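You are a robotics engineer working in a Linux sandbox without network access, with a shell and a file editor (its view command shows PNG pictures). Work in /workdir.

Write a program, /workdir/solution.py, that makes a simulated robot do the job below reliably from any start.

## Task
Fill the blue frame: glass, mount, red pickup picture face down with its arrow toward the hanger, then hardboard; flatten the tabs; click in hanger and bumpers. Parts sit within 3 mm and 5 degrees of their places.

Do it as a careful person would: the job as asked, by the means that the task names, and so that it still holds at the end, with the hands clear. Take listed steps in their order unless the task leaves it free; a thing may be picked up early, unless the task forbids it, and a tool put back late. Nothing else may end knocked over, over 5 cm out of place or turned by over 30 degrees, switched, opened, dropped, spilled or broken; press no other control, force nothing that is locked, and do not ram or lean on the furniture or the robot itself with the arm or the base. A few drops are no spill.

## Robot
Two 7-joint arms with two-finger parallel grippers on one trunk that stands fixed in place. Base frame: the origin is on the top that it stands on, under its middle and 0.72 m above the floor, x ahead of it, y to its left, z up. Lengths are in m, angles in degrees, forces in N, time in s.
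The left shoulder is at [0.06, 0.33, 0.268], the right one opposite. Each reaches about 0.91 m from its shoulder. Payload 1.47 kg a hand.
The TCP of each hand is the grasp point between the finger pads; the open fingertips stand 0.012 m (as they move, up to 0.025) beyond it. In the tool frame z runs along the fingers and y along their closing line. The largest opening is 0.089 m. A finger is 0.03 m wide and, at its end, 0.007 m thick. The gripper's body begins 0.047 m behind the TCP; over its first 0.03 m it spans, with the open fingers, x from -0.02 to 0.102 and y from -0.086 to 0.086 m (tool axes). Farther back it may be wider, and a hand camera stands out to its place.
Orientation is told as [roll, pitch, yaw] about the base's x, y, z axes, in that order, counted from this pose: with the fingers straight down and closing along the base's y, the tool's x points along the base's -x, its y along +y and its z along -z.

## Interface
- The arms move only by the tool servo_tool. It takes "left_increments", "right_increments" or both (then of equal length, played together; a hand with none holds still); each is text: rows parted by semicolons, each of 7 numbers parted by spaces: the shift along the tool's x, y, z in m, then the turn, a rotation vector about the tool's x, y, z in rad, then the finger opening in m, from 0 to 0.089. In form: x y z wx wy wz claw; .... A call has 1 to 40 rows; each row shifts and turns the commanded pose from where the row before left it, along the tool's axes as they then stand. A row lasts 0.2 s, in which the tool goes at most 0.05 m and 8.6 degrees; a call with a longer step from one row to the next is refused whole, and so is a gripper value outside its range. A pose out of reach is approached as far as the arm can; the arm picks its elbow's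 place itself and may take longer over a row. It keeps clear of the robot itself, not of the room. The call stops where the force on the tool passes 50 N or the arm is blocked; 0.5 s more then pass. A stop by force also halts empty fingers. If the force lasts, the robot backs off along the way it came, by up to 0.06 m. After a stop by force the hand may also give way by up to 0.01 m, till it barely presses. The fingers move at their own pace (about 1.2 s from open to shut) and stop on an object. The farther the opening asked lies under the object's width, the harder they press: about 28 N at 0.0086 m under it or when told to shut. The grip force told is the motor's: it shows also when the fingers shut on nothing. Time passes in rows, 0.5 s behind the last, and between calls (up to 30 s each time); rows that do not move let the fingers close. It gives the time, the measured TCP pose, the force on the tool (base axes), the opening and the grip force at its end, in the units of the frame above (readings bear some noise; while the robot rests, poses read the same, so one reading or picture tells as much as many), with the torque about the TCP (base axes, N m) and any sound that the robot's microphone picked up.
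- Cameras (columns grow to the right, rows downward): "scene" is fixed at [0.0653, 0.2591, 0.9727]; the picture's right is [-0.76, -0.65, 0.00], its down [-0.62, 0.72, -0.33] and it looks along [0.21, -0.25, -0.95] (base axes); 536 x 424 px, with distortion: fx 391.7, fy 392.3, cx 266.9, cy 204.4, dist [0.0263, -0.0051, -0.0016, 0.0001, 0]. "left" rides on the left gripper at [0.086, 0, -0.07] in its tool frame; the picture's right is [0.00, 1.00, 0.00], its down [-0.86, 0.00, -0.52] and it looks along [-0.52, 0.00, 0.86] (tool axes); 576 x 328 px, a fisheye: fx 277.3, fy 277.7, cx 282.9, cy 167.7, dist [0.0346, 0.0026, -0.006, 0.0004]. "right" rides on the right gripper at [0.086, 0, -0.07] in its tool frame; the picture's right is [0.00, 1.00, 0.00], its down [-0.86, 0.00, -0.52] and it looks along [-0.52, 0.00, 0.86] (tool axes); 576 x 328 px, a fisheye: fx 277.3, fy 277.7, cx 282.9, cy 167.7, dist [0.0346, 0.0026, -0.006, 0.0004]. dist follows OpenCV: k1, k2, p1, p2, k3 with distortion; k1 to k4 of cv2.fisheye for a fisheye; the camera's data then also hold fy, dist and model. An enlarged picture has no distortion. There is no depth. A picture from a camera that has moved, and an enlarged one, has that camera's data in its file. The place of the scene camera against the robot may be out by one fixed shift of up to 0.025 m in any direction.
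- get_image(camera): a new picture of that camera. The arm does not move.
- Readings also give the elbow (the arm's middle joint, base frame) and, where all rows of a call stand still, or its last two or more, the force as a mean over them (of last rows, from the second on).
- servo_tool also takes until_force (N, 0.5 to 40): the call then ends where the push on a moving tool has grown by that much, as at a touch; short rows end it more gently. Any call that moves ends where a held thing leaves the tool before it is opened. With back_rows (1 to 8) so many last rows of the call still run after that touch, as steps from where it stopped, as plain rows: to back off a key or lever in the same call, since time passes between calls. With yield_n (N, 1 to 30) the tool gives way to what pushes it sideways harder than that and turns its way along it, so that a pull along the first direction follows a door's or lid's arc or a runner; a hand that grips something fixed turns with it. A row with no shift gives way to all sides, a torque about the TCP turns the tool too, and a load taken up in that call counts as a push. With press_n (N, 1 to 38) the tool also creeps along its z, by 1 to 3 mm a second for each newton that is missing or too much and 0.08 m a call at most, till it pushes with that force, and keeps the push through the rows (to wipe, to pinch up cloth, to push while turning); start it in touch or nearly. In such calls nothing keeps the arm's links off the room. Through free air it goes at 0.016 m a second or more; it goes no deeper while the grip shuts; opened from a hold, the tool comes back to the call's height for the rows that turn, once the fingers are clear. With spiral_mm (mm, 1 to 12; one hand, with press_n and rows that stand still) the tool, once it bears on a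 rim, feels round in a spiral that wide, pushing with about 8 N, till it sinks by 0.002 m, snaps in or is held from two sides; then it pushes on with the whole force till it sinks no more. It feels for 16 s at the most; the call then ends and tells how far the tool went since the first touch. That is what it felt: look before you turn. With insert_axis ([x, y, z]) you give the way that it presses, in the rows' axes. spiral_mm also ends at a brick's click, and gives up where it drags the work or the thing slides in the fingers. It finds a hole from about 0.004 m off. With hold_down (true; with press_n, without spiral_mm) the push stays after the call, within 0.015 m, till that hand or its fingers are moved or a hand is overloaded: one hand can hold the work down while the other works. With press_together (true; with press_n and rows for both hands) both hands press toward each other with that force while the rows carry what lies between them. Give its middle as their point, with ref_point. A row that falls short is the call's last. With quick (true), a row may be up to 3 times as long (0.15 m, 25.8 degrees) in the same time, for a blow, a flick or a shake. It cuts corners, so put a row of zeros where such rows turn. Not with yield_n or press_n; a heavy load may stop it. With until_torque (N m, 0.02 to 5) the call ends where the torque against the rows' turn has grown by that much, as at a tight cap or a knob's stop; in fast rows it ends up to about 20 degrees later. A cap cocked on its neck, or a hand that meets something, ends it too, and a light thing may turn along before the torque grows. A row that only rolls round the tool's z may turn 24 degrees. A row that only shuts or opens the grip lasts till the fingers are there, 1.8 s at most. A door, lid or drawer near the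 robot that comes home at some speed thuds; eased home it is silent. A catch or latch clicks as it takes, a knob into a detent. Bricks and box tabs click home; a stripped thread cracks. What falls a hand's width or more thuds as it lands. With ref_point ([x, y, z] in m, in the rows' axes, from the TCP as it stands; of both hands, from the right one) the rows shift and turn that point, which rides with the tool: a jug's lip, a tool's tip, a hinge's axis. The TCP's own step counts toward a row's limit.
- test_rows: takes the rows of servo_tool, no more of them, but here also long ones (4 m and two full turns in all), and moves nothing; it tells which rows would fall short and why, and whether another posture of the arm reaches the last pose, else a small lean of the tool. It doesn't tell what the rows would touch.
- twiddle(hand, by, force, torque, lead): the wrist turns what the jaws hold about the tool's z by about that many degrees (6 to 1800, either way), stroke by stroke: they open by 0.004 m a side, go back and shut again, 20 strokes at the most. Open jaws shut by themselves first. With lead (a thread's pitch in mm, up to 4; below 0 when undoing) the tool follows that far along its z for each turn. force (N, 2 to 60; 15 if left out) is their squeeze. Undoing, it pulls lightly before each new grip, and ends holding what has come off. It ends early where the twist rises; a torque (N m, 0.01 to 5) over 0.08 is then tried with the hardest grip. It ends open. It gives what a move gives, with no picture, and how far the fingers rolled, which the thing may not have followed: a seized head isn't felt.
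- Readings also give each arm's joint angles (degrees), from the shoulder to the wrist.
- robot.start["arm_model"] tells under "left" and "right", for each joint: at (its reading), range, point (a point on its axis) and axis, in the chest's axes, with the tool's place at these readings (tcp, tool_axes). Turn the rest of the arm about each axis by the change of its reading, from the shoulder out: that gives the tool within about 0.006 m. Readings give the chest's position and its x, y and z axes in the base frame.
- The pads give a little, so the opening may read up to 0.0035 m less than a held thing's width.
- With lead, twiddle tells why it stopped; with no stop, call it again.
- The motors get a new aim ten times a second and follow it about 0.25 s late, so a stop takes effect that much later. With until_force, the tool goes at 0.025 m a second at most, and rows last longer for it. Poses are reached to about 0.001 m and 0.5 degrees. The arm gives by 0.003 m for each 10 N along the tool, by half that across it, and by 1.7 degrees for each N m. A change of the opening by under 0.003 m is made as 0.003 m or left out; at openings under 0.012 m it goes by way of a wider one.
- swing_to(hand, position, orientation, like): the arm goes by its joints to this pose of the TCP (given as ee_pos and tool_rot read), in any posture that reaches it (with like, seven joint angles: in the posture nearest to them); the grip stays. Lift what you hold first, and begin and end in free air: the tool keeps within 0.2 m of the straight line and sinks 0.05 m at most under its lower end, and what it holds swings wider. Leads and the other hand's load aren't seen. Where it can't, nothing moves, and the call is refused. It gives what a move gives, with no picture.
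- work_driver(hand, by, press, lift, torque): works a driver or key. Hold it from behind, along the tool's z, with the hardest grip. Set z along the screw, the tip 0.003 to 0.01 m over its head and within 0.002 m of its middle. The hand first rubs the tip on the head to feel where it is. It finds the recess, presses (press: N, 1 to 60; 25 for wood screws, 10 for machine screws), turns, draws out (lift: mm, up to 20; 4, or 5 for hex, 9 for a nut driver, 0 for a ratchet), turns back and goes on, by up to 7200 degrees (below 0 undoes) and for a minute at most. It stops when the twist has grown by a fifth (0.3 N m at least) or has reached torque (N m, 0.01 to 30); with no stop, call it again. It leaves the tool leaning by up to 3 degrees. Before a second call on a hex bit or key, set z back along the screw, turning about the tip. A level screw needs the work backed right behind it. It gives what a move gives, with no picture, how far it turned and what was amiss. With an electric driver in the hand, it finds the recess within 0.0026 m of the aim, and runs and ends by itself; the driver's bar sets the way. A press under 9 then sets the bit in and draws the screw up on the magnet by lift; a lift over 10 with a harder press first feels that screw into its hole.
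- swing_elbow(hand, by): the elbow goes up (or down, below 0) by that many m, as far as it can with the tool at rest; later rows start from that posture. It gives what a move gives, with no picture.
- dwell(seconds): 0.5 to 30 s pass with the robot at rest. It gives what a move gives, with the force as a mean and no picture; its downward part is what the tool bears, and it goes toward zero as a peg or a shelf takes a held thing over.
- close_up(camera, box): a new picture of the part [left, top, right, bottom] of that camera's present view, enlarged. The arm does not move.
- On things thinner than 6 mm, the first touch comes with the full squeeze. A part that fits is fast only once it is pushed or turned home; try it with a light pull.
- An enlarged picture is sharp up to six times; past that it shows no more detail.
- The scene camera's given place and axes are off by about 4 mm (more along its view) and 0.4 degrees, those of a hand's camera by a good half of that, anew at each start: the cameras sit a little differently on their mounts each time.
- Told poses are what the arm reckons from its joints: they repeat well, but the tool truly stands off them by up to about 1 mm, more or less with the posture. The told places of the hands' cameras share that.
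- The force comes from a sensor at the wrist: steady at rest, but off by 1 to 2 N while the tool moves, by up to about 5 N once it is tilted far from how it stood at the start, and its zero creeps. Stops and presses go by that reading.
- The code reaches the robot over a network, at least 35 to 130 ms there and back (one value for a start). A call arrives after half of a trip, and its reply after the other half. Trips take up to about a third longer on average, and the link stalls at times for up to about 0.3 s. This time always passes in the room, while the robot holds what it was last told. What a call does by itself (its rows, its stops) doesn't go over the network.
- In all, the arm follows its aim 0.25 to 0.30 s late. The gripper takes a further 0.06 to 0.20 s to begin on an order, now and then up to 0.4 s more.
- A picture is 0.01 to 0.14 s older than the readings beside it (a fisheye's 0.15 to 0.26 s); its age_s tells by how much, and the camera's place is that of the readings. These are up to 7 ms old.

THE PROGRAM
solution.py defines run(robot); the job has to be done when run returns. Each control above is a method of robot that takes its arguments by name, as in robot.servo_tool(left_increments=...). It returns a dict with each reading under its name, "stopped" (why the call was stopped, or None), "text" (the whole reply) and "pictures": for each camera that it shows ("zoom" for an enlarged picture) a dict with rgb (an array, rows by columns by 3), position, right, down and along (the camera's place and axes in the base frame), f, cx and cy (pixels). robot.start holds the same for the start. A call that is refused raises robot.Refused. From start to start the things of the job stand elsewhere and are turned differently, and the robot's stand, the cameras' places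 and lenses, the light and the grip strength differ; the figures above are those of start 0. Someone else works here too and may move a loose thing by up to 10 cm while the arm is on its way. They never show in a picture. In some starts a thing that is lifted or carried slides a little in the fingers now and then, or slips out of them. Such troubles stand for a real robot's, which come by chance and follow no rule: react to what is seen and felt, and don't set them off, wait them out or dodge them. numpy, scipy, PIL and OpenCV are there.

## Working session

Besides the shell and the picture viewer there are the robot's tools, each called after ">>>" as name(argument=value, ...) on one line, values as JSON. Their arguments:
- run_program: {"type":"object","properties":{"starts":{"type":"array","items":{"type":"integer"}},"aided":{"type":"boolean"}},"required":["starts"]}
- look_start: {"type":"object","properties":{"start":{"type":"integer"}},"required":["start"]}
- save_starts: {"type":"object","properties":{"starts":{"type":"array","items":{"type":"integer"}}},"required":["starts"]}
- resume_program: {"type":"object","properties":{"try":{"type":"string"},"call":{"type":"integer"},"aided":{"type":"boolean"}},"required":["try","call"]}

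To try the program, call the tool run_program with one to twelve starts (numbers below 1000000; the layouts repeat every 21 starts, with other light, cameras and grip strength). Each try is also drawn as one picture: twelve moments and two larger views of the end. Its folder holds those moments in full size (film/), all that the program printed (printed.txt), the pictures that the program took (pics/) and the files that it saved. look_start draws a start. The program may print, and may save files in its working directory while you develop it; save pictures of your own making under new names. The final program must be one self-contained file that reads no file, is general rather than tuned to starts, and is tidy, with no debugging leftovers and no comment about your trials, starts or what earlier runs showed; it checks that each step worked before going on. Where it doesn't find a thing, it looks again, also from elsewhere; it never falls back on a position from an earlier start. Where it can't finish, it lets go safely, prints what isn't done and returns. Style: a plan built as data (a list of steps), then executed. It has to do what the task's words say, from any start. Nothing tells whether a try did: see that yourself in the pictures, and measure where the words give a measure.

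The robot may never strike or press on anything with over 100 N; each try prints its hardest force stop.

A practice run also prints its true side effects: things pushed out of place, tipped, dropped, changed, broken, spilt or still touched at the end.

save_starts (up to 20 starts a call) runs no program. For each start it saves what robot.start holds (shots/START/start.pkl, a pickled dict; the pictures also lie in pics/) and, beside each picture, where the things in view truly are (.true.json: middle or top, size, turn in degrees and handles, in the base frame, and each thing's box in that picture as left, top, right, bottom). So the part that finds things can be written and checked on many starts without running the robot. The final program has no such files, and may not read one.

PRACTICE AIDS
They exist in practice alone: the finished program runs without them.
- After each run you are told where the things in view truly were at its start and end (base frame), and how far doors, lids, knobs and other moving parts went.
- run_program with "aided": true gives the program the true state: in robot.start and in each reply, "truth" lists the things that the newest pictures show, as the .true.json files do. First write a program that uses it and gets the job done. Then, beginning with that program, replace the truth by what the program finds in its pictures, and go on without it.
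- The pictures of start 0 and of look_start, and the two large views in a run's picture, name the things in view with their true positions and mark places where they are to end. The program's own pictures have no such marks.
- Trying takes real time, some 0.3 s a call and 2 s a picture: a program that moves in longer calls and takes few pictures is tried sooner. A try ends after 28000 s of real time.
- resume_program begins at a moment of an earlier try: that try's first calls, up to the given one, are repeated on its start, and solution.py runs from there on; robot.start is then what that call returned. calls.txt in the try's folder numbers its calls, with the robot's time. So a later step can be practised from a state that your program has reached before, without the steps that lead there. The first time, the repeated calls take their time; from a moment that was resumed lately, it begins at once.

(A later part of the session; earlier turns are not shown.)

View /workdir/w/m0.png

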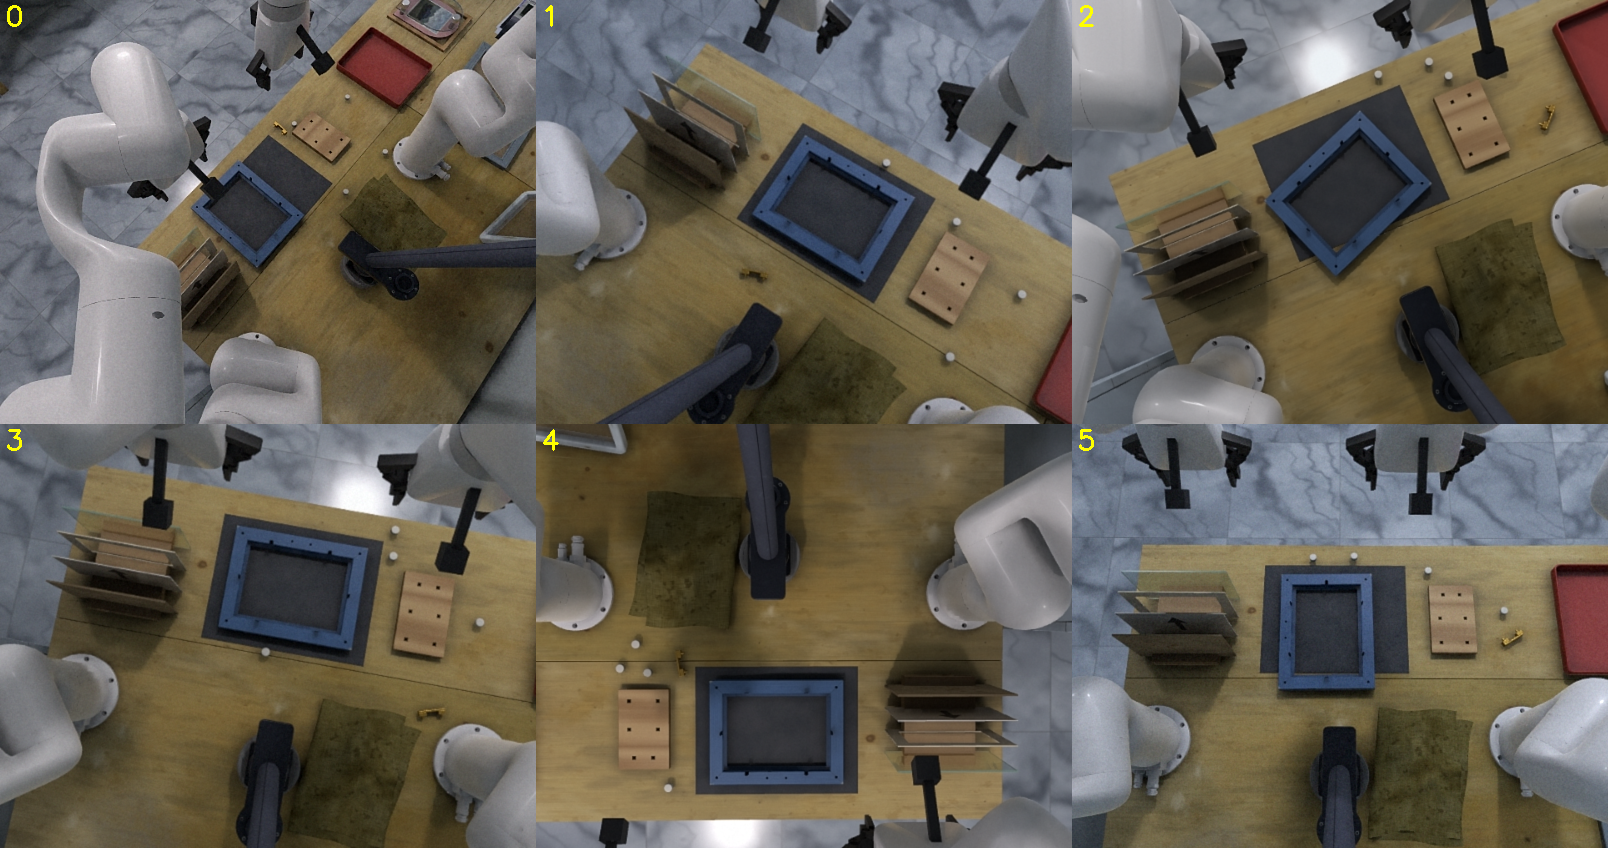

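View /workdir/w/m1.png

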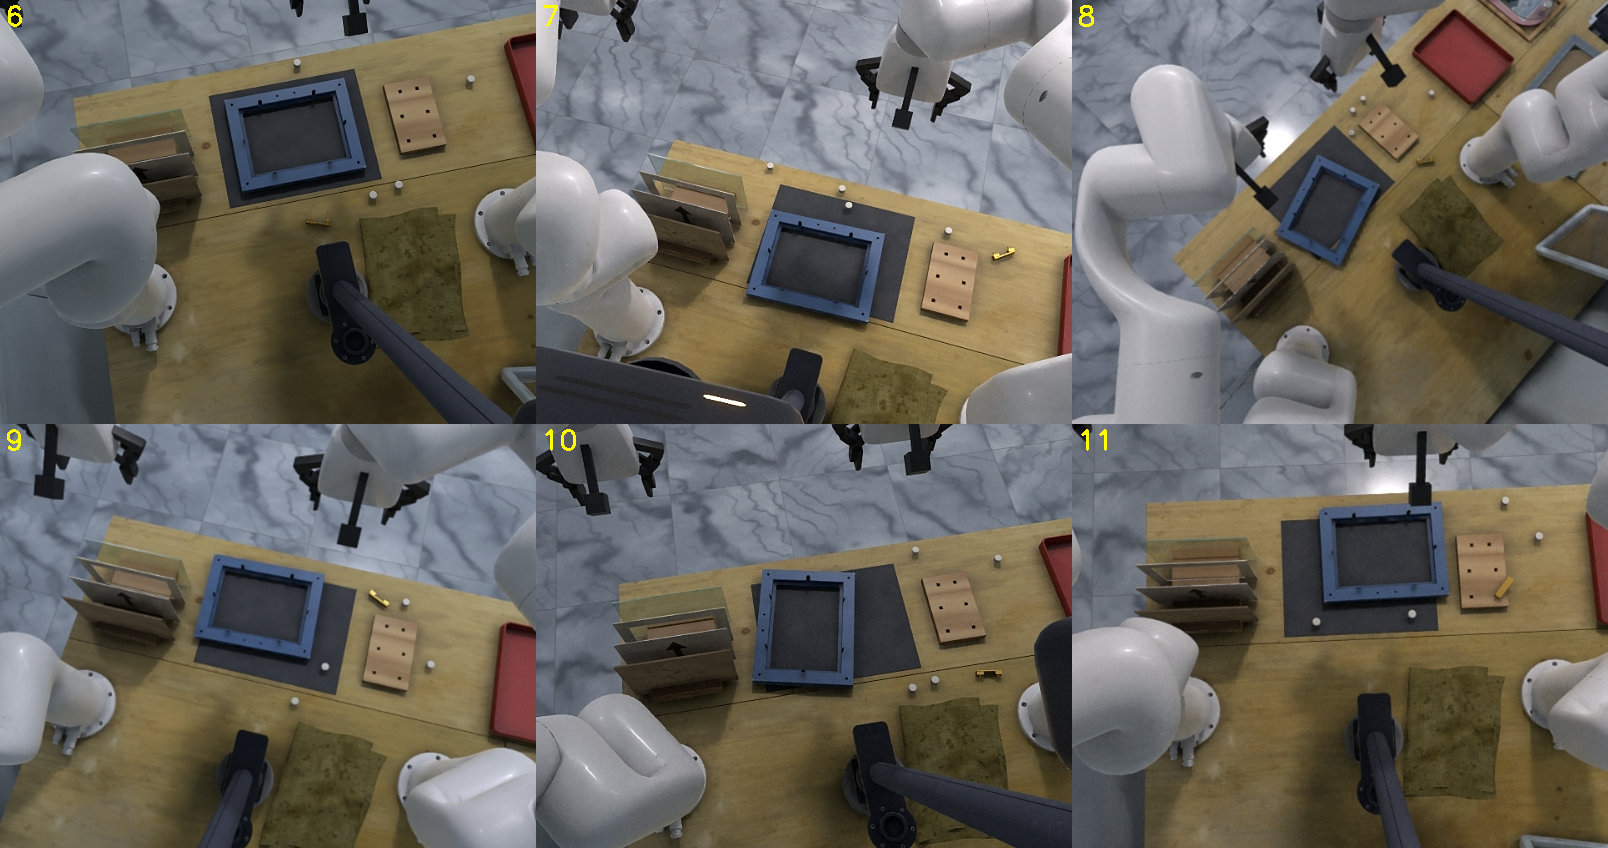

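View /workdir/w/m2.png

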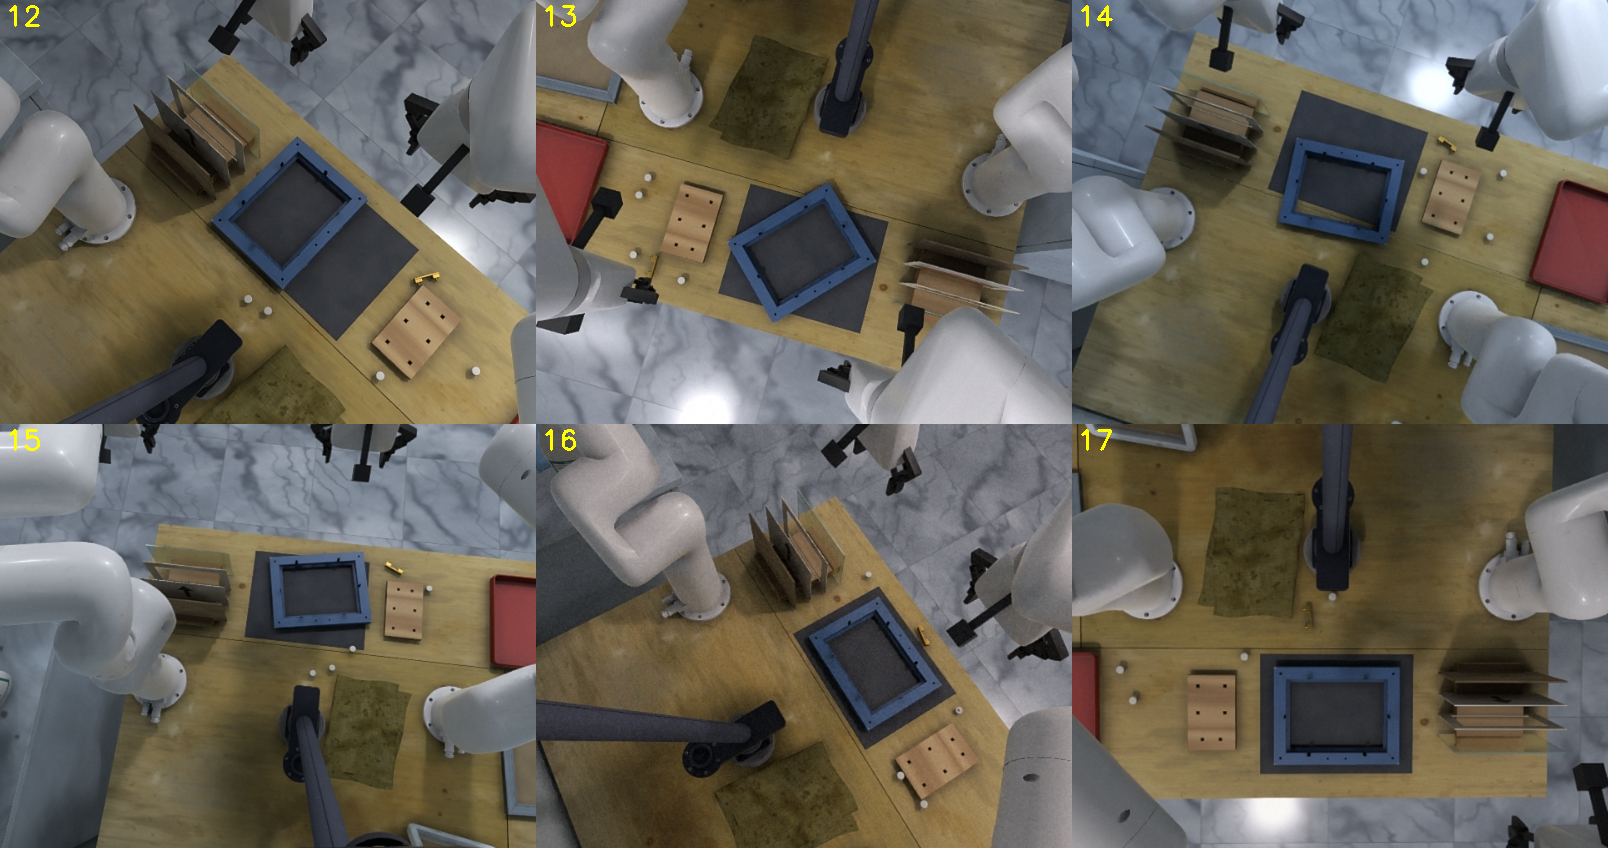

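>>> save_starts(starts=[20,21,22,23,24,25,26,27,28,29,30,31,32,33,34,35,36,37,38,39])

```text
shots/20: start.pkl, pics/000_scene.true.json, pics/000_right.true.json, pics/000_left.true.json
shots/21: start.pkl, pics/000_scene.true.json, pics/000_right.true.json, pics/000_left.true.json
shots/22: start.pkl, pics/000_scene.true.json, pics/000_right.true.json, pics/000_left.true.json
shots/23: start.pkl, pics/000_scene.true.json, pics/000_right.true.json, pics/000_left.true.json
shots/24: start.pkl, pics/000_scene.true.json, pics/000_right.true.json, pics/000_left.true.json
shots/25: start.pkl, pics/000_scene.true.json, pics/000_right.true.json, pics/000_left.true.json
shots/26: start.pkl, pics/000_scene.true.json, pics/000_right.true.json, pics/000_left.true.json
shots/27: start.pkl, pics/000_scene.true.json, pics/000_right.true.json, pics/000_left.true.json
shots/28: start.pkl, pics/000_scene.true.json, pics/000_right.true.json, pics/000_left.true.json
shots/29: start.pkl, pics/000_scene.true.json, pics/000_right.true.json, pics/000_left.true.json
shots/30: start.pkl, pics/000_scene.true.json, pics/000_right.true.json, pics/000_left.true.json
shots/31: start.pkl, pics/000_scene.true.json, pics/000_right.true.json, pics/000_left.true.json
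shots/32: start.pkl, pics/000_scene.true.json, pics/000_right.true.json, pics/000_left.true.json
shots/33: start.pkl, pics/000_scene.true.json, pics/000_right.true.json, pics/000_left.true.json
shots/34: start.pkl, pics/000_scene.true.json, pics/000_right.true.json, pics/000_left.true.json
shots/35: start.pkl, pics/000_scene.true.json, pics/000_right.true.json, pics/000_left.true.json
shots/36: start.pkl, pics/000_scene.true.json, pics/000_right.true.json, pics/000_left.true.json
shots/37: start.pkl, pics/000_scene.true.json, pics/000_right.true.json, pics/000_left.true.json
shots/38: start.pkl, pics/000_scene.true.json, pics/000_right.true.json, pics/000_left.true.json
shots/39: start.pkl, pics/000_scene.true.json, pics/000_right.true.json, pics/000_left.true.json
```

```bash
cd /workdir; cat > w/mont2.py <<'E'
import pickle, numpy as np, json, cv2
from PIL import Image
ims=[]
for s in range(18,40):
    d=pickle.load(open(f'shots/{s}/start.pkl','rb'))
    p=d['pictures']['scene']
    print('START',s,np.round(p['position'],3),np.round(p['along'],2),p['f'], d['left_ee_pos'], d['right_ee_pos'])
    th={}
    for c in ['scene','left','right']:
        for t in json.load(open(f'shots/{s}/pics/000_{c}.true.json'))['things']:
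            th[(t['name'],tuple(t['centre']))]=t
    print('   ',[(t['name'][-6:],t['centre'],t.get('yaw'),t.get('tilt')) for k,t in sorted(th.items()) if t['name'] in('blue frame','brass hanger') or (s==20 and 'tab' not in t['name'])])
    im=p['rgb'].copy()
    cv2.putText(im,str(s),(5,25),0,0.9,(255,255,0),2)
    ims.append(im)
g=ims[:6]
Image.fromarray(np.vstack([np.hstack(g[:3]),np.hstack(g[3:])])).save(f'w/m3.png')
E
python3 w/mont2.py; python3 - <<'E'
import json
for s in (1,3,9):
  for t in json.load(open(f'/workdir/shots/{s}/pics/000_scene.true.json'))['things']:
    if 'tab' in t['name'] or 'frame' in t['name']: print(s,t)
E
```

```text
START 18 [0.127 0.136 0.993] [ 0.21 -0.08 -0.98] 579.7 [0.3848, 0.3747, 0.3166] [0.4918, 0.0144, 0.2767]
    [(' frame', [0.289, 0.059, 0.011], -91.0, 0), ('hanger', [0.405, -0.191, 0.006], -179.0, 90)]
START 19 [0.145 0.151 1.007] [ 0.14 -0.13 -0.98] 412.3 [0.425, 0.185, 0.3095] [0.3716, -0.121, 0.339]
    [(' frame', [0.26, 0.056, 0.011], 3.0, 0), ('hanger', [0.206, -0.301, 0.006], 19.0, 90)]
START 20 [-0.038 -0.198  0.93 ] [ 0.23  0.27 -0.93] 392.4 [0.3521, 0.1701, 0.3284] [0.4479, -0.1167, 0.2599]
    [(' frame', [0.316, 0.021, 0.011], -79.0, 0), ('hanger', [0.409, -0.17, 0.006], -100.0, 90), ('s pane', [0.332, 0.285, 0.069], 90.0, 90), ('icture', [0.256, 0.285, 0.069], 90.0, 90), ('d back', [0.218, 0.285, 0.069], 90.0, 90), ('bumper', [0.138, -0.091, 0.008], 159.0, 0), ('bumper', [0.177, -0.193, 0.008], 134.0, 0), ('bumper', [0.181, -0.154, 0.008], -23.0, 0), ('bumper', [0.279, -0.29, 0.008], -121.0, 0), (' mount', [0.294, 0.285, 0.069], 90.0, 90)]
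START 21 [ 0.026 -0.088  1.004] [ 0.21  0.17 -0.96] 526.0 [0.403, 0.2278, 0.3204] [0.3794, -0.097, 0.2897]
    [(' frame', [0.3, 0.075, 0.011], 179.0, 0), ('hanger', [0.391, -0.16, 0.006], -6.0, 90)]
START 22 [-0.116  0.025  0.982] [ 0.42 -0.01 -0.91] 561.3 [0.3898, 0.2483, 0.2847] [0.3692, -0.1299, 0.3412]
    [(' frame', [0.291, 0.015, 0.011], 90.0, 0), ('hanger', [0.117, 0.066, 0.006], 112.0, 90)]
START 23 [0.146 0.02  1.018] [ 0.02  0.01 -1.  ] 565.5 [0.3596, 0.1551, 0.3273] [0.3799, -0.0942, 0.2868]
    [(' frame', [0.262, 0.029, 0.011], 111.0, 0), ('hanger', [0.252, -0.34, 0.006], -45.0, 90)]
START 24 [0.115 0.05  0.998] [ 0.1   0.   -0.99] 550.5 [0.4429, 0.2731, 0.2785] [0.4389, -0.1468, 0.2922]
    [(' frame', [0.295, 0.01, 0.011], 90.0, 0), ('hanger', [0.127, -0.254, 0.006], 106.0, 90)]
START 25 [ 0.107 -0.026  1.007] [ 0.08  0.05 -1.  ] 347.1 [0.4249, 0.1833, 0.2635] [0.4311, -0.1677, 0.2627]
    [(' frame', [0.295, 0.01, 0.011], 90.0, 0), ('hanger', [0.178, -0.151, 0.006], 9.0, 90)]
START 26 [0.101 0.126 1.   ] [ 0.18 -0.08 -0.98] 368.1 [0.4385, 0.2544, 0.324] [0.426, -0.1831, 0.2738]
    [(' frame', [0.265, 0.025, 0.011], -179.0, 0), ('hanger', [0.255, -0.325, 0.006], -58.0, 90)]
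START 27 [ 0.124 -0.002  1.028] [ 0.11  0.03 -0.99] 574.9 [0.451, 0.3517, 0.2836] [0.3889, -0.0444, 0.3294]
    [(' frame', [0.295, 0.01, 0.011], 90.0, 0), ('hanger', [0.131, 0.0, 0.006], -109.0, 90)]
START 28 [-0.051 -0.006  0.997] [ 0.33  0.05 -0.94] 579.7 [0.3507, 0.302, 0.3508] [0.39, -0.0315, 0.2934]
    [(' frame', [0.253, 0.031, 0.011], 92.0, 0), ('hanger', [0.372, -0.303, 0.006], -53.0, 90)]
START 29 [ 0.032 -0.032  1.013] [ 0.19 -0.01 -0.98] 472.8 [0.4244, 0.1842, 0.3094] [0.4149, -0.2042, 0.2496]
    [(' frame', [0.257, 0.042, 0.011], 108.0, 0), ('hanger', [0.169, -0.224, 0.006], -127.0, 90)]
START 30 [0.041 0.043 0.99 ] [ 0.14 -0.02 -0.99] 527.1 [0.4544, 0.2818, 0.2567] [0.4577, -0.067, 0.2576]
    [(' frame', [0.323, 0.05, 0.011], -88.0, 0), ('hanger', [0.396, -0.176, 0.006], -116.0, 90)]
START 31 [0.395 0.054 1.131] [-0.25 -0.05 -0.97] 579.7 [0.3056, 0.6461, 0.2607] [0.5432, -0.0967, 0.2504]
    [(' frame', [0.296, 0.061, 0.011], 168.0, 0), ('hanger', [0.151, -0.242, 0.006], 82.0, 90)]
START 32 [-0.07   0.048  1.038] [ 0.32  0.04 -0.95] 536.6 [0.441, 0.4515, 0.2963] [0.3852, -0.0715, 0.3427]
    [(' frame', [0.333, -0.037, 0.011], -89.0, 1), ('hanger', [0.255, -0.25, 0.016], 139.0, 0)]
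START 33 [0.237 0.116 1.009] [ 0.04 -0.08 -1.  ] 362.2 [0.4037, 0.2262, 0.3312] [0.4502, -0.1072, 0.2456]
    [(' frame', [0.296, 0.083, 0.011], 0.0, 0), ('hanger', [0.371, -0.173, 0.006], 149.0, 90)]
START 34 [ 0.086 -0.115  1.007] [ 0.23  0.13 -0.97] 565.0 [0.4186, 0.1973, 0.3051] [0.4036, -0.2267, 0.3169]
    [(' frame', [0.287, 0.002, 0.011], 136.0, 0), ('hanger', [0.39, -0.266, 0.006], -179.0, 90)]
START 35 [ 0.121 -0.075  1.017] [ 0.15  0.1  -0.98] 574.3 [0.4186, 0.1974, 0.2617] [0.3629, -0.1476, 0.3159]
    [(' frame', [0.229, 0.003, 0.011], 96.0, 0), ('hanger', [0.39, -0.173, 0.006], 73.0, 90)]
START 36 [-0.009  0.127  1.01 ] [ 0.19 -0.03 -0.98] 579.7 [0.3406, 0.3128, 0.3526] [0.382, -0.0849, 0.2954]
    [(' frame', [0.317, -0.013, 0.011], -80.0, 0), ('hanger', [0.395, -0.189, 0.006], -116.0, 90)]
START 37 [-0.049  0.065  0.984] [ 0.29 -0.04 -0.96] 556.1 [0.4564, 0.2771, 0.2626] [0.3615, -0.1504, 0.351]
    [(' frame', [0.295, 0.01, 0.011], 90.0, 0), ('hanger', [0.421, 0.003, 0.006], -104.0, 90)]
START 38 [0.113 0.082 1.068] [ 0.11 -0.11 -0.99] 579.7 [0.4569, 0.3752, 0.2777] [0.3898, -0.0404, 0.3346]
    [(' frame', [0.295, 0.01, 0.011], 90.0, 0), ('hanger', [0.12, -0.044, 0.006], -173.0, 90)]
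START 39 [-0.083 -0.036  1.009] [ 0.4   0.11 -0.91] 579.7 [0.437, 0.4688, 0.2548] [0.3895, -0.0397, 0.2897]
    [(' frame', [0.289, 0.059, 0.011], -91.0, 0), ('hanger', [0.405, -0.19, 0.006], -179.0, 90)]
1 {'name': 'blue frame', 'centre': [0.291, 0.015, 0.011], 'size': [0.226, 0.176, 0.018], 'yaw': 90.0, 'tilt': 0, 'foot_top_z': [0.002, 0.02], 'box': [215, 135, 378, 284]}
1 {'name': 'right steel tab', 'centre': [0.291, 0.108, 0.026], 'handles': [[0.291, 0.109, 0.032]], 'moves': 'turns', 'axis': [-1.0, -0.01, 0.0], 'pivot': [0.291, 0.106, 0.019], 'now': 100.0, 'shut_open': [0.0, 100.0]}
1 {'name': 'left steel tab', 'centre': [0.292, -0.078, 0.026], 'handles': [[0.292, -0.079, 0.032]], 'moves': 'turns', 'axis': [1.0, 0.01, 0.0], 'pivot': [0.292, -0.077, 0.019], 'now': 100.0, 'shut_open': [0.0, 100.0]}
1 {'name': 'far right steel tab', 'centre': [0.223, 0.064, 0.026], 'handles': [[0.222, 0.064, 0.032]], 'moves': 'turns', 'axis': [0.01, -1.0, 0.0], 'pivot': [0.224, 0.064, 0.019], 'now': 100.0, 'shut_open': [0.0, 100.0]}
1 {'name': 'far left steel tab', 'centre': [0.224, -0.036, 0.026], 'handles': [[0.223, -0.036, 0.032]], 'moves': 'turns', 'axis': [0.01, -1.0, 0.0], 'pivot': [0.225, -0.036, 0.019], 'now': 100.0, 'shut_open': [0.0, 100.0]}
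3 {'name': 'blue frame', 'centre': [0.295, 0.01, 0.011], 'size': [0.226, 0.176, 0.018], 'yaw': 90.0, 'tilt': 0, 'foot_top_z': [0.002, 0.02], 'box': [218, 101, 368, 227]}
3 {'name': 'left steel tab', 'centre': [0.295, -0.083, 0.026], 'handles': [[0.295, -0.084, 0.032]], 'moves': 'turns', 'axis': [1.0, 0.0, 0.0], 'pivot': [0.295, -0.081, 0.019], 'now': 100.0, 'shut_open': [0.0, 100.0]}
3 {'name': 'right steel tab', 'centre': [0.295, 0.103, 0.026], 'handles': [[0.295, 0.104, 0.032]], 'moves': 'turns', 'axis': [-1.0, 0.0, 0.0], 'pivot': [0.295, 0.102, 0.019], 'now': 100.0, 'shut_open': [0.0, 100.0]}
9 {'name': 'blue frame', 'centre': [0.323, 0.05, 0.011], 'size': [0.226, 0.176, 0.018], 'yaw': -88.0, 'tilt': 0, 'foot_top_z': [0.002, 0.02], 'box': [194, 129, 325, 237]}
9 {'name': 'right steel tab', 'centre': [0.326, -0.043, 0.026], 'handles': [[0.326, -0.044, 0.032]], 'moves': 'turns', 'axis': [1.0, 0.04, 0.0], 'pivot': [0.326, -0.042, 0.019], 'now': 100.0, 'shut_open': [0.0, 100.0]}
9 {'name': 'left steel tab', 'centre': [0.319, 0.142, 0.026], 'handles': [[0.319, 0.144, 0.032]], 'moves': 'turns', 'axis': [-1.0, -0.04, 0.0], 'pivot': [0.32, 0.141, 0.019], 'now': 100.0, 'shut_open': [0.0, 100.0]}
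```

View /workdir/w/m3.png

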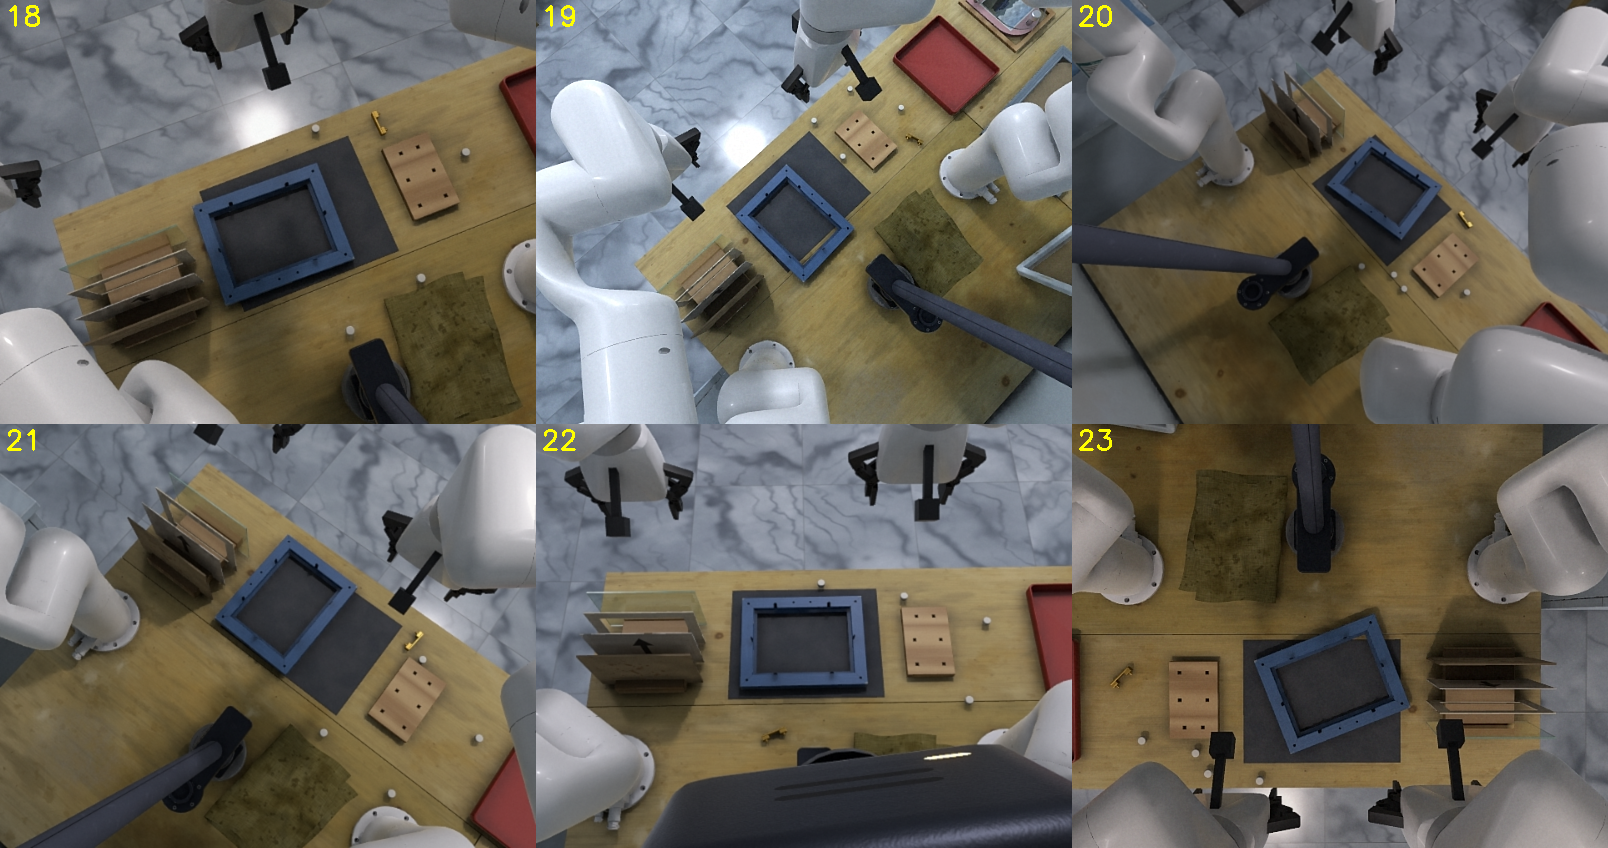

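```bash
cd /workdir; cat > w/base.py <<'E'
import math, pickle
import numpy as np, cv2
from scipy.spatial.transform import Rotation as Rot
R0 = np.diag([-1.0, 1.0, -1.0])
def rpy(r,p,y): return Rot.from_euler('xyz',[r,p,y],degrees=True).as_matrix()@R0
def to_rpy(R): return Rot.from_matrix(R@R0.T).as_euler('xyz',degrees=True)
CAM_P=np.array([0.086,0,-0.07])
class B:
    def __init__(s,robot):
        s.r=robot; s.last=robot.start; s.n=0
        s.claw={h:min(0.089,robot.start[h+'_grip_width']) for h in('left','right')}
    def pose(s,h):
        return np.array(s.last[h+'_ee_pos'],float), rpy(*s.last[h+'_tool_rot'])
    def rows(s,h,wps,claw,v=0.04,w=7.5):
        p,R=s.pose(h); out=[]
        for p1,R1 in wps:
            p1=np.array(p1,float)
            rv=Rot.from_matrix(R.T@R1).as_rotvec()
            n=max(1,math.ceil(np.linalg.norm(p1-p)/v),math.ceil(np.degrees(np.linalg.norm(rv))/w))
            d=(p1-p)/n; dR=Rot.from_rotvec(rv/n).as_matrix()
            for i in range(n):
                out.append([*(R.T@d),*(rv/n),claw]); R=R@dR
            p=p1
        return out
    def txt(s,rows): return '; '.join(' '.join('%.6f'%x for x in r) for r in rows)
    def move(s,h,p,R=None,claw=None,v=0.04,w=7.5,hold=0,**kw):
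        if claw is not None: s.claw[h]=claw
        if R is None: R=s.pose(h)[1]
        rows=s.rows(h,[(p,R)],s.claw[h],v,w)+[[0]*6+[s.claw[h]]]*hold
        for i in range(0,len(rows),40):
            s.last=s.r.servo_tool(**{h+'_increments':s.txt(rows[i:i+40])},**kw)
            if s.last['stopped']: break
        q,Q=s.pose(h)
        print('move',h,np.round(p,4),np.round(to_rpy(R),1),'err',np.round((q-p)*1000,1),round(np.degrees(Rot.from_matrix(Q.T@R).magnitude()),2),'F',s.last[h+'_contact_force'],'w',s.last[h+'_grip_width'],'q',s.last[h+'_joint angles'],'t',s.last['t'],s.last['stopped'])
        return s.last
    def cam(s,h,target,dist,R,**kw):
        along=R@np.array([-0.518,0,0.855])
        c=np.array(target)-along*dist
        return s.move(h,c-R@CAM_P,R,**kw)
    def pic(s,h,box=None,name=None):
        r=s.r.get_image(camera=h) if box is None else s.r.close_up(camera=h,box=box)
        s.n+=1
        pickle.dump(r,open('p%03d_%s.pkl'%(s.n,name or h),'wb'))
        print('pic',s.n,{k:v['rgb'].shape for k,v in r['pictures'].items()})
        return r
E
cat > w/e1.py <<'E'
import time
def run(robot):
    b=B(robot)
    r=b.move('left',[0.36,0.2,0.3])
    print(r['text']); print(list(r.keys()), list(r['pictures'].keys()))
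    b.move('right',[0.37,-0.25,0.3])
    b.cam('left',[0.295,0.01,0.02],0.25,rpy(0,31,0))
    b.pic('left')
    r=b.pic('left',[140,60,430,270]); print(r['text']); print({k:v for k,v in r['pictures']['zoom'].items() if k!='rgb'})
    b.pic('left',[150,200,246,296])
    b.cam('left',[0.295,0.01,0.02],0.25,rpy(0,-15,0))
    b.pic('left'); b.pic('left',[140,60,430,270]); b.pic('left',[200,160,296,256])
    b.move('left',[0.36,0.2,0.3],rpy(0,0,0))
    b.cam('left',[0.275,0.285,0.1],0.25,rpy(0,15,0))
    b.pic('left'); b.pic('left',[140,30,430,270])
    b.cam('left',[0.275,0.285,0.07],0.3,rpy(0,-10,90))
    b.pic('left'); b.pic('left',[140,30,430,270])
    b.move('left',[0.36,0.3,0.3],rpy(0,0,0))
    b.cam('right',[0.178,-0.151,0.006],0.2,rpy(0,0,90))
    b.pic('right'); b.pic('right',[235,120,331,216])
    b.cam('right',[0.389,-0.174,0.006],0.2,rpy(0,-30,0))
    b.pic('right'); b.pic('right',[235,120,331,216])
    b.pic('scene')
E
cat w/base.py w/e1.py > solution.py
```

```text
(no output)
```

>>> run_program(starts=[4], aided=true)

```text
start 4: the program ran to its end; ended at 24 s after 25 calls; force stops 0; side effects: none; picture: runs/004_start4/film.png
truly, at the start (base frame, m): blue frame middle [0.295, 0.01, 0.011], turned 90.0 degrees; glass pane middle [0.332, 0.285, 0.069], turned 90.0 degrees; window mount middle [0.294, 0.285, 0.069], turned 90.0 degrees; red pickup picture middle [0.256, 0.285, 0.069], turned 90.0 degrees; small hardboard back middle [0.218, 0.285, 0.069], turned 90.0 degrees; wall bumper middle [0.389, -0.174, 0.008], turned -91.0 degrees; wall bumper middle [0.146, -0.228, 0.008], turned 132.0 degrees; wall bumper middle [0.194, -0.208, 0.008], turned -108.0 degrees; wall bumper middle [0.187, -0.254, 0.008], turned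 74.0 degrees; brass hanger middle [0.178, -0.151, 0.006], turned 9.0 degrees; left steel tab middle [0.295, -0.083, 0.026], turned to 100.0 degrees (shut 0.0, open 100.0); right steel tab middle [0.295, 0.103, 0.026], turned to 100.0 degrees (shut 0.0, open 100.0); far left steel tab middle [0.227, -0.04, 0.026], turned to 100.0 degrees (shut 0.0, open 100.0); far right steel tab middle [0.227, 0.06, 0.026], turned to 100.0 degrees (shut 0.0, open 100.0); scrap tray middle [0.29, -0.5, 0.013], turned 90.0 degrees
truly, at the end (base frame, m): blue frame middle [0.295, 0.01, 0.011], turned 90.0 degrees; glass pane middle [0.332, 0.285, 0.069], turned 90.0 degrees; window mount middle [0.294, 0.285, 0.069], turned 90.0 degrees; red pickup picture middle [0.256, 0.285, 0.069], turned 90.0 degrees; small hardboard back middle [0.218, 0.285, 0.069], turned 90.0 degrees; wall bumper middle [0.389, -0.174, 0.008], turned -91.0 degrees; wall bumper middle [0.146, -0.228, 0.008], turned 132.0 degrees; wall bumper middle [0.194, -0.208, 0.008], turned -108.0 degrees; brass hanger middle [0.178, -0.151, 0.006], turned 9.0 degrees; left steel tab middle [0.295, -0.083, 0.026], turned to 100.0 degrees (shut 0.0, open 100.0); near left steel tab middle [0.363, -0.04, 0.026], turned to 100.0 degrees (shut 0.0, open 100.0); near right steel tab middle [0.363, 0.06, 0.026], turned to 100.0 degrees (shut 0.0, open 100.0); far right steel tab middle [0.227, 0.06, 0.026], turned to 100.0 degrees (shut 0.0, open 100.0); right steel tab middle [0.295, 0.103, 0.026], turned to 100.0 degrees (shut 0.0, open 100.0); rag middle [0.005, -0.14, 0.002], its own corners [[0.096, -0.243, 0.001], [0.115, -0.214, 0.003], [-0.101, -0.205, 0.004], [-0.112, -0.21, 0.001]], 50% lying open; scrap tray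 middle [0.29, -0.5, 0.013], turned 90.0 degrees
truly, parts that move: left steel tab turns from 0 (shut) to 100 (open) degrees: 100 at the start, 100 to 100 on the way, 100 at the end; right steel tab turns from 0 (shut) to 100 (open) degrees: 100 at the start, 100 to 100 on the way, 100 at the end; far left steel tab turns from 0 (shut) to 100 (open) degrees: 100 at the start, 100 to 100 on the way, 100 at the end; far right steel tab turns from 0 (shut) to 100 (open) degrees: 100 at the start, 100 to 100 on the way, 100 at the end; near right steel tab turns from 0 (shut) to 100 (open) degrees: 100 at the start, 100 to 100 on the way, 100 at the end; near left steel tab turns from 0 (shut) to 100 (open) degrees: 100 at the start, 100 to 100 on the way, 100 at the end
right_grip_width', 'right_gripper_force', 'right_joint angles', 'right_elbow', "left joints allow a turn about the tool's z of", 'chest position', 'chest axes', 'truth', 'pictures'] []
move right [ 0.37 -0.25  0.3 ] [0.  0.  0.1] err [-0.1 -0.2  0.3] 0.24 F [0.0, -0.5, 0.3] w 0.0887 q [69.2, -44.1, -39.1, 132.5, -26.2, 84.8, -138.6] t 2.0 None
move left [0.3317 0.01   0.1656] [ 0. 31.  0.] err [-0.   0.5  0.1] 0.22 F [-0.1, 0.1, 0.5] w 0.0887 q [68.0, 15.1, -31.4, 111.2, 25.3, 83.4, -153.3] t 4.1 None
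pic 1 {'left': (328, 576, 3)}
pic 2 {'zoom': (576, 576, 3)}
1.73 times; it has an f, cx and cy of its own
{'position': array([0.2955, 0.0092, 0.2697]), 'right': array([-0.0026,  1.    ,  0.0031]), 'down': array([1.    , 0.0027, 0.0031]), 'along': array([ 0.0031,  0.0031, -1.    ]), 'f': 479.7, 'cx': 282.9, 'cy': 293.7, 'age_s': 0.164}
pic 3 {'zoom': (576, 576, 3)}
move left [0.2158 0.01   0.1476] [  0. -15.   0.] err [ 0.5 -0.2  0.4] 0.49 F [0.2, 0.1, 0.4] w 0.0887 q [79.6, -19.1, -9.1, 151.8, -24.7, 44.3, -92.0] t 6.3 None
pic 4 {'left': (328, 576, 3)}
pic 5 {'zoom': (576, 576, 3)}
pic 6 {'zoom': (576, 576, 3)}
move left [0.36 0.2  0.3 ] [0. 0. 0.] err [-0.3  0.7  0.2] 0.41 F [0.3, -0.3, 0.5] w 0.0887 q [69.8, -38.0, -34.6, 131.7, -20.8, 81.9, -135.4] t 8.8 None
move left [0.2702 0.285  0.2501] [ 0. 15.  0.] err [ 17.9 -16.5  17. ] 2.6 F [-0.4, 0.4, 0.2] w 0.0887 q [63.1, -49.0, -36.0, 140.4, -19.0, 93.5, -139.3] t 11.1 stopped in row 4 (left hand): the arm was blocked (forearm on something outside); the commanded pose is now the measured one
pic 7 {'left': (328, 576, 3)}
pic 8 {'zoom': (576, 576, 3)}
move left [0.275  0.1843 0.2416] [  0. -10.  90.] err [-0.5  0.   0.5] 0.21 F [0.1, 0.4, 0.4] w 0.0887 q [41.5, -38.2, -0.4, 147.0, -8.1, 77.8, -46.6] t 14.4 None
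pic 9 {'left': (328, 576, 3)}
pic 10 {'zoom': (576, 576, 3)}
move left [0.36 0.3  0.3 ] [0. 0. 0.] err [ 0.5  0.1 -1.1] 0.2 F [0.4, 0.4, 0.6] w 0.0887 q [60.1, -47.7, -37.5, 134.7, -26.7, 87.0, -145.6] t 17.8 None
move right [ 0.178  -0.1686  0.107 ] [ 0.  0. 90.] err [-0.5 -0.2 -0.1] 0.14 F [-0.2, 0.3, -0.3] w 0.0887 q [103.4, -79.2, -56.7, 172.8, -55.7, 83.3, -172.7] t 20.8 None
pic 11 {'right': (328, 576, 3)}
pic 12 {'zoom': (576, 576, 3)}
move right [ 0.3233 -0.174   0.0847] [  0. -30.   0.] err [0.9 0.  0.1] 0.32 F [-0.4, -0.4, 0.0] w 0.0887 q [97.3, -62.2, -69.2, 172.2, -98.1, 68.1, -77.4] t 24.2 None
pic 13 {'right': (328, 576, 3)}
pic 14 {'zoom': (576, 576, 3)}
pic 15 {'scene': (424, 536, 3)}
```

View /workdir/runs/004_start4/film.png

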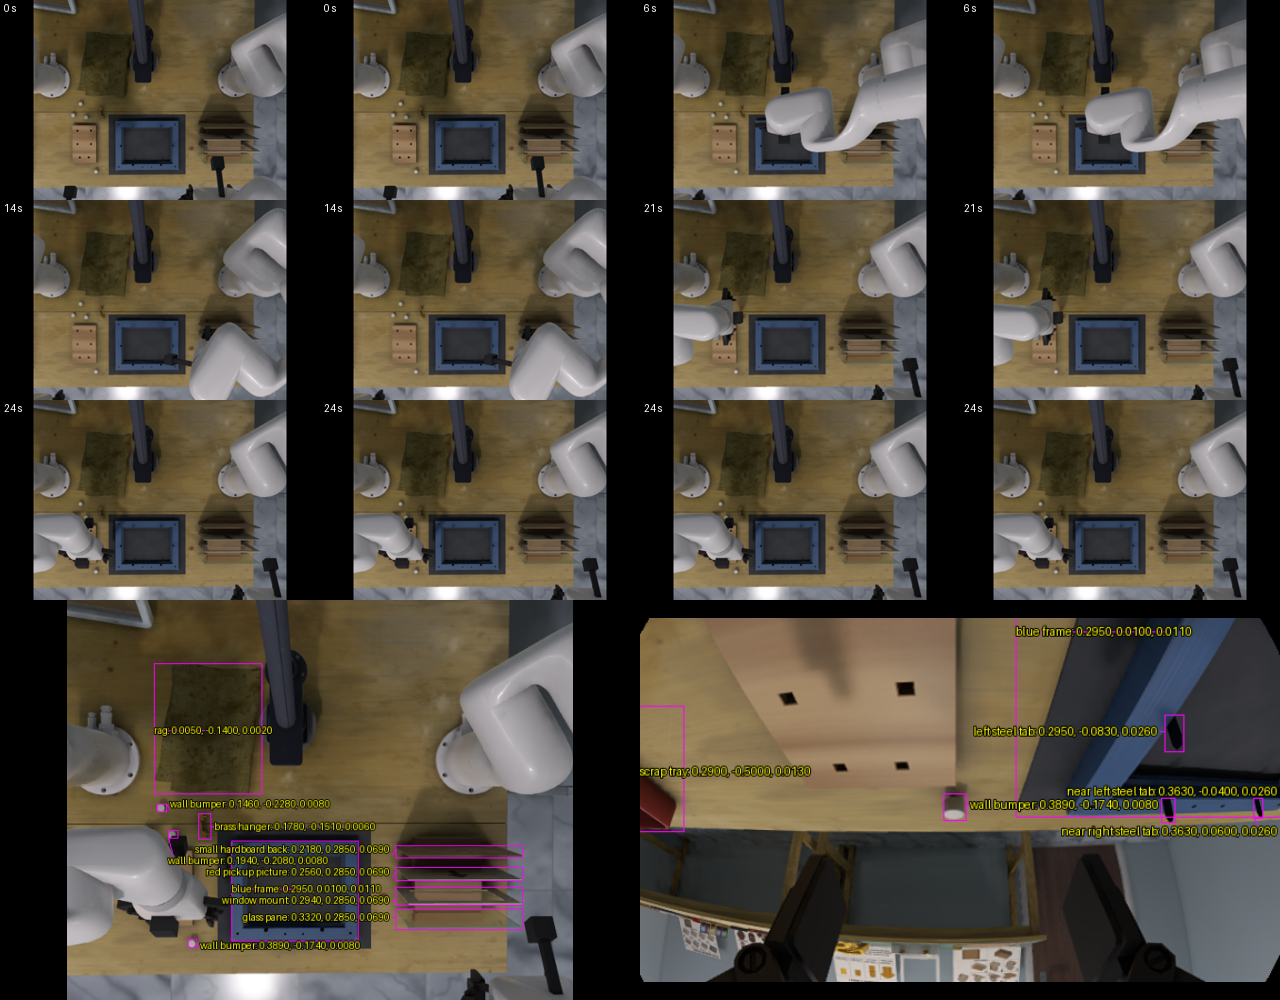

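```bash
cd /workdir; ls -R runs/004_start4 | head -90; head -c 2500 runs/004_start4/printed.txt; cat runs/004_start4/calls.txt | cut -c1-200
```

```text
runs/004_start4:
calls.txt
film
film.png
p001_left.pkl
p002_left.pkl
p003_left.pkl
p004_left.pkl
p005_left.pkl
p006_left.pkl
p007_left.pkl
p008_left.pkl
p009_left.pkl
p010_left.pkl
p011_right.pkl
p012_right.pkl
p013_right.pkl
p014_right.pkl
p015_scene.pkl
pics
printed.txt
solution.py

runs/004_start4/film:
00_0s.png
01_0s.png
02_6s.png
03_6s.png
04_14s.png
05_14s.png
06_21s.png
07_21s.png
08_24s.png
09_24s.png
10_24s.png
11_24s.png

runs/004_start4/pics:
000_left.json
000_left.png
000_right.json
000_right.png
000_scene.json
000_scene.png
004_left.json
004_left.png
005_zoom.json
005_zoom.png
006_zoom.json
006_zoom.png
009_left.json
009_left.png
010_zoom.json
010_zoom.png
011_zoom.json
011_zoom.png
014_left.json
014_left.png
015_zoom.json
015_zoom.png
018_left.json
018_left.png
019_zoom.json
019_zoom.png
023_right.json
023_right.png
024_zoom.json
024_zoom.png
026_right.json
026_right.png
027_zoom.json
027_zoom.png
028_scene.json
028_scene.png
move left [0.36 0.2  0.3 ] [0. 0. 0.] err [-0.3  0.   0.2] 0.0 F [0.5, -0.1, 0.8] w 0.0887 q [60.0, -34.8, -27.9, 132.3, -15.7, 79.6, -140.7] t 0.8 None
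t: 0.8
left_ee_pos: [0.3597, 0.2, 0.3002]
left_tool_rot: [0.0, 0.0, 0.0]
left_contact_force: [0.5, -0.1, 0.8]
left_ft_torque: [0.01, 0.07, 0.0]
left_grip_width: 0.0887
left_gripper_force: 0.1
left_joint angles: [60.0, -34.8, -27.9, 132.3, -15.7, 79.6, -140.7]
left_elbow: [0.017, 0.454, 0.535]
right_ee_pos: [0.4336, -0.1622, 0.2622]
right_tool_rot: [0.0, 0.0, 0.1]
right_contact_force: [0.0, 0.0, -0.1]
right_ft_torque: [-0.01, 0.0, 0.0]
right_grip_width: 0.0887
right_gripper_force: 0.1
right_joint angles: [83.0, -21.8, -51.7, 124.0, -18.0, 70.8, -140.6]
right_elbow: [0.0911, -0.4131, 0.5521]
left joints allow a turn about the tool's z of: [100.0, -360.0]
chest position: [0.0002, 0.0, 0.268]
chest axes: [[1.0, 0.0, 0.0], [0.0, 1.0, 0.0], [0.0, 0.0, 1.0]]
['stopped', 'text', 't', 'left_ee_pos', 'left_tool_rot', 'left_contact_force', 'left_ft_torque', 'left_grip_width', 'left_gripper_force', 'left_joint angles', 'left_elbow', 'right_ee_pos', 'right_tool_rot', 'right_contact_force', 'right_ft_torque', 'right_grip_width', 'right_gripper_force', 'right_joint angles', 'right_elbow', "left joints allow a turn about the tool's z of", 'chest position', 'chest axes', 'truth', 'pictures'] []
move right [ 0.37 -0.25  0.3 ] [0.  0.  0.1] err [-0.1 -0.2  0.3] 0.24 F [0.0, -0.5, 0.3] w 0.0887 q [69.2, -44.1, -39.1, 132.5, -26.2, 84.8, -138.6] t 2.0 None
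move left [0.3317 0.01   0.1656] [ 0. 31.  0.] err [-0.   0.5  0.1] 0.22 F [-0.1, 0.1, 0.5] w 0.0887 q [68.0, 15.1, -31.4, 111.2, 25.3, 83.4, -153.3] t 4.1 None
pic 1 {'left': (328, 576, 3)}
pic 2 {'zoom': (576, 576, 3)}
1.73 times; it has an f, cx and cy of its own
{'position': array([0.2955, 0.0092, 0.2697]), 'right': array([-0.0026,  1.    ,  0.0031]), 'down': array([1.    , 0.0027, 0.0031]), 'along': array([ 0.0031,  0.0031, -1.    ]), 'f': 479.7, 'cx': 282.9, 'cy': 293.7, 'age_s': 0.164}
pic 3 {'zoom': (576, 576, 3)}
move left [0.2158 0.01   0.1476] [  0. -15.   0.] err [ 0.5 -0.2  0.4] 0.49 F [0.2, 0.1, 0.4] w 0.0887 q [79.6, -19.1, -9.1, 151.8, -24.7, 44.3, -92.0] t 6.3 None
pic 4 {'left': (328, 576, 3)}
pic 5 {'zoom': (576, 576, 3)}
pic 6 {'zoom': (576, 576, 3)}
move left [0.36 0.2  0.3 ] [0. 0. 0.] err [-0.3  0.7  0.2] 0.41 F [0.3, -0.3, 0.5] w 0.0887 q [69.8, -38.0, -34.6, 131.7, -20.8, 81.9, -135.4] t 8.8 None
move left [0.2702 0.285  0.2501] [ 0. 15.  0.] err [ 11 0.8 s servo_tool
2 2.0 s servo_tool
3 4.1 s servo_tool
4 4.2 s get_image
5 4.2 s close_up
6 4.3 s close_up
7 6.3 s servo_tool
8 6.4 s get_image
9 6.5 s close_up
10 6.5 s close_up
11 8.8 s servo_tool
12 11.1 s servo_tool
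13 11.2 s get_image
14 11.2 s close_up
15 14.4 s servo_tool
16 14.5 s get_image
17 14.6 s close_up
18 17.8 s servo_tool
19 20.8 s servo_tool
20 20.9 s get_image
21 21.0 s close_up
22 24.2 s servo_tool
23 24.2 s get_image
24 24.3 s close_up
25 24.4 s get_image
```

```bash
cd /workdir; cat > w/tile.py <<'E'
import sys, numpy as np, cv2, os
# tile.py out cols files...
out=sys.argv[1]; cols=int(sys.argv[2]); ims=[]
for f in sys.argv[3:]:
    im=cv2.imread(f)
    if os.environ.get('G'): im=(255*(im/255.)**float(os.environ['G'])).astype(np.uint8)
    if os.environ.get('S'): im=cv2.resize(im,None,fx=float(os.environ['S']),fy=float(os.environ['S']),interpolation=cv2.INTER_AREA)
    cv2.putText(im,os.path.basename(f)[:-4],(4,14),0,0.45,(0,255,255),1); ims.append(im)
H=max(i.shape[0] for i in ims); W=max(i.shape[1] for i in ims)
rows=-(-len(ims)//cols); T=np.zeros((rows*H,cols*W,3),np.uint8)
for k,i in enumerate(ims): T[k//cols*H:k//cols*H+i.shape[0],k%cols*W:k%cols*W+i.shape[1]]=i
cv2.imwrite(out,T)
E
cd runs/004_start4/pics; G=0.7 python3 ../../../w/tile.py /workdir/w/t.png 3 005_zoom.png 006_zoom.png 010_zoom.png 011_zoom.png 024_zoom.png 027_zoom.png;  G=0.7 python3 ../../../w/tile.py /workdir/w/t2.png 2 015_zoom.png 019_zoom.png 014_left.png 018_left.png
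```

```text
(no output)
```

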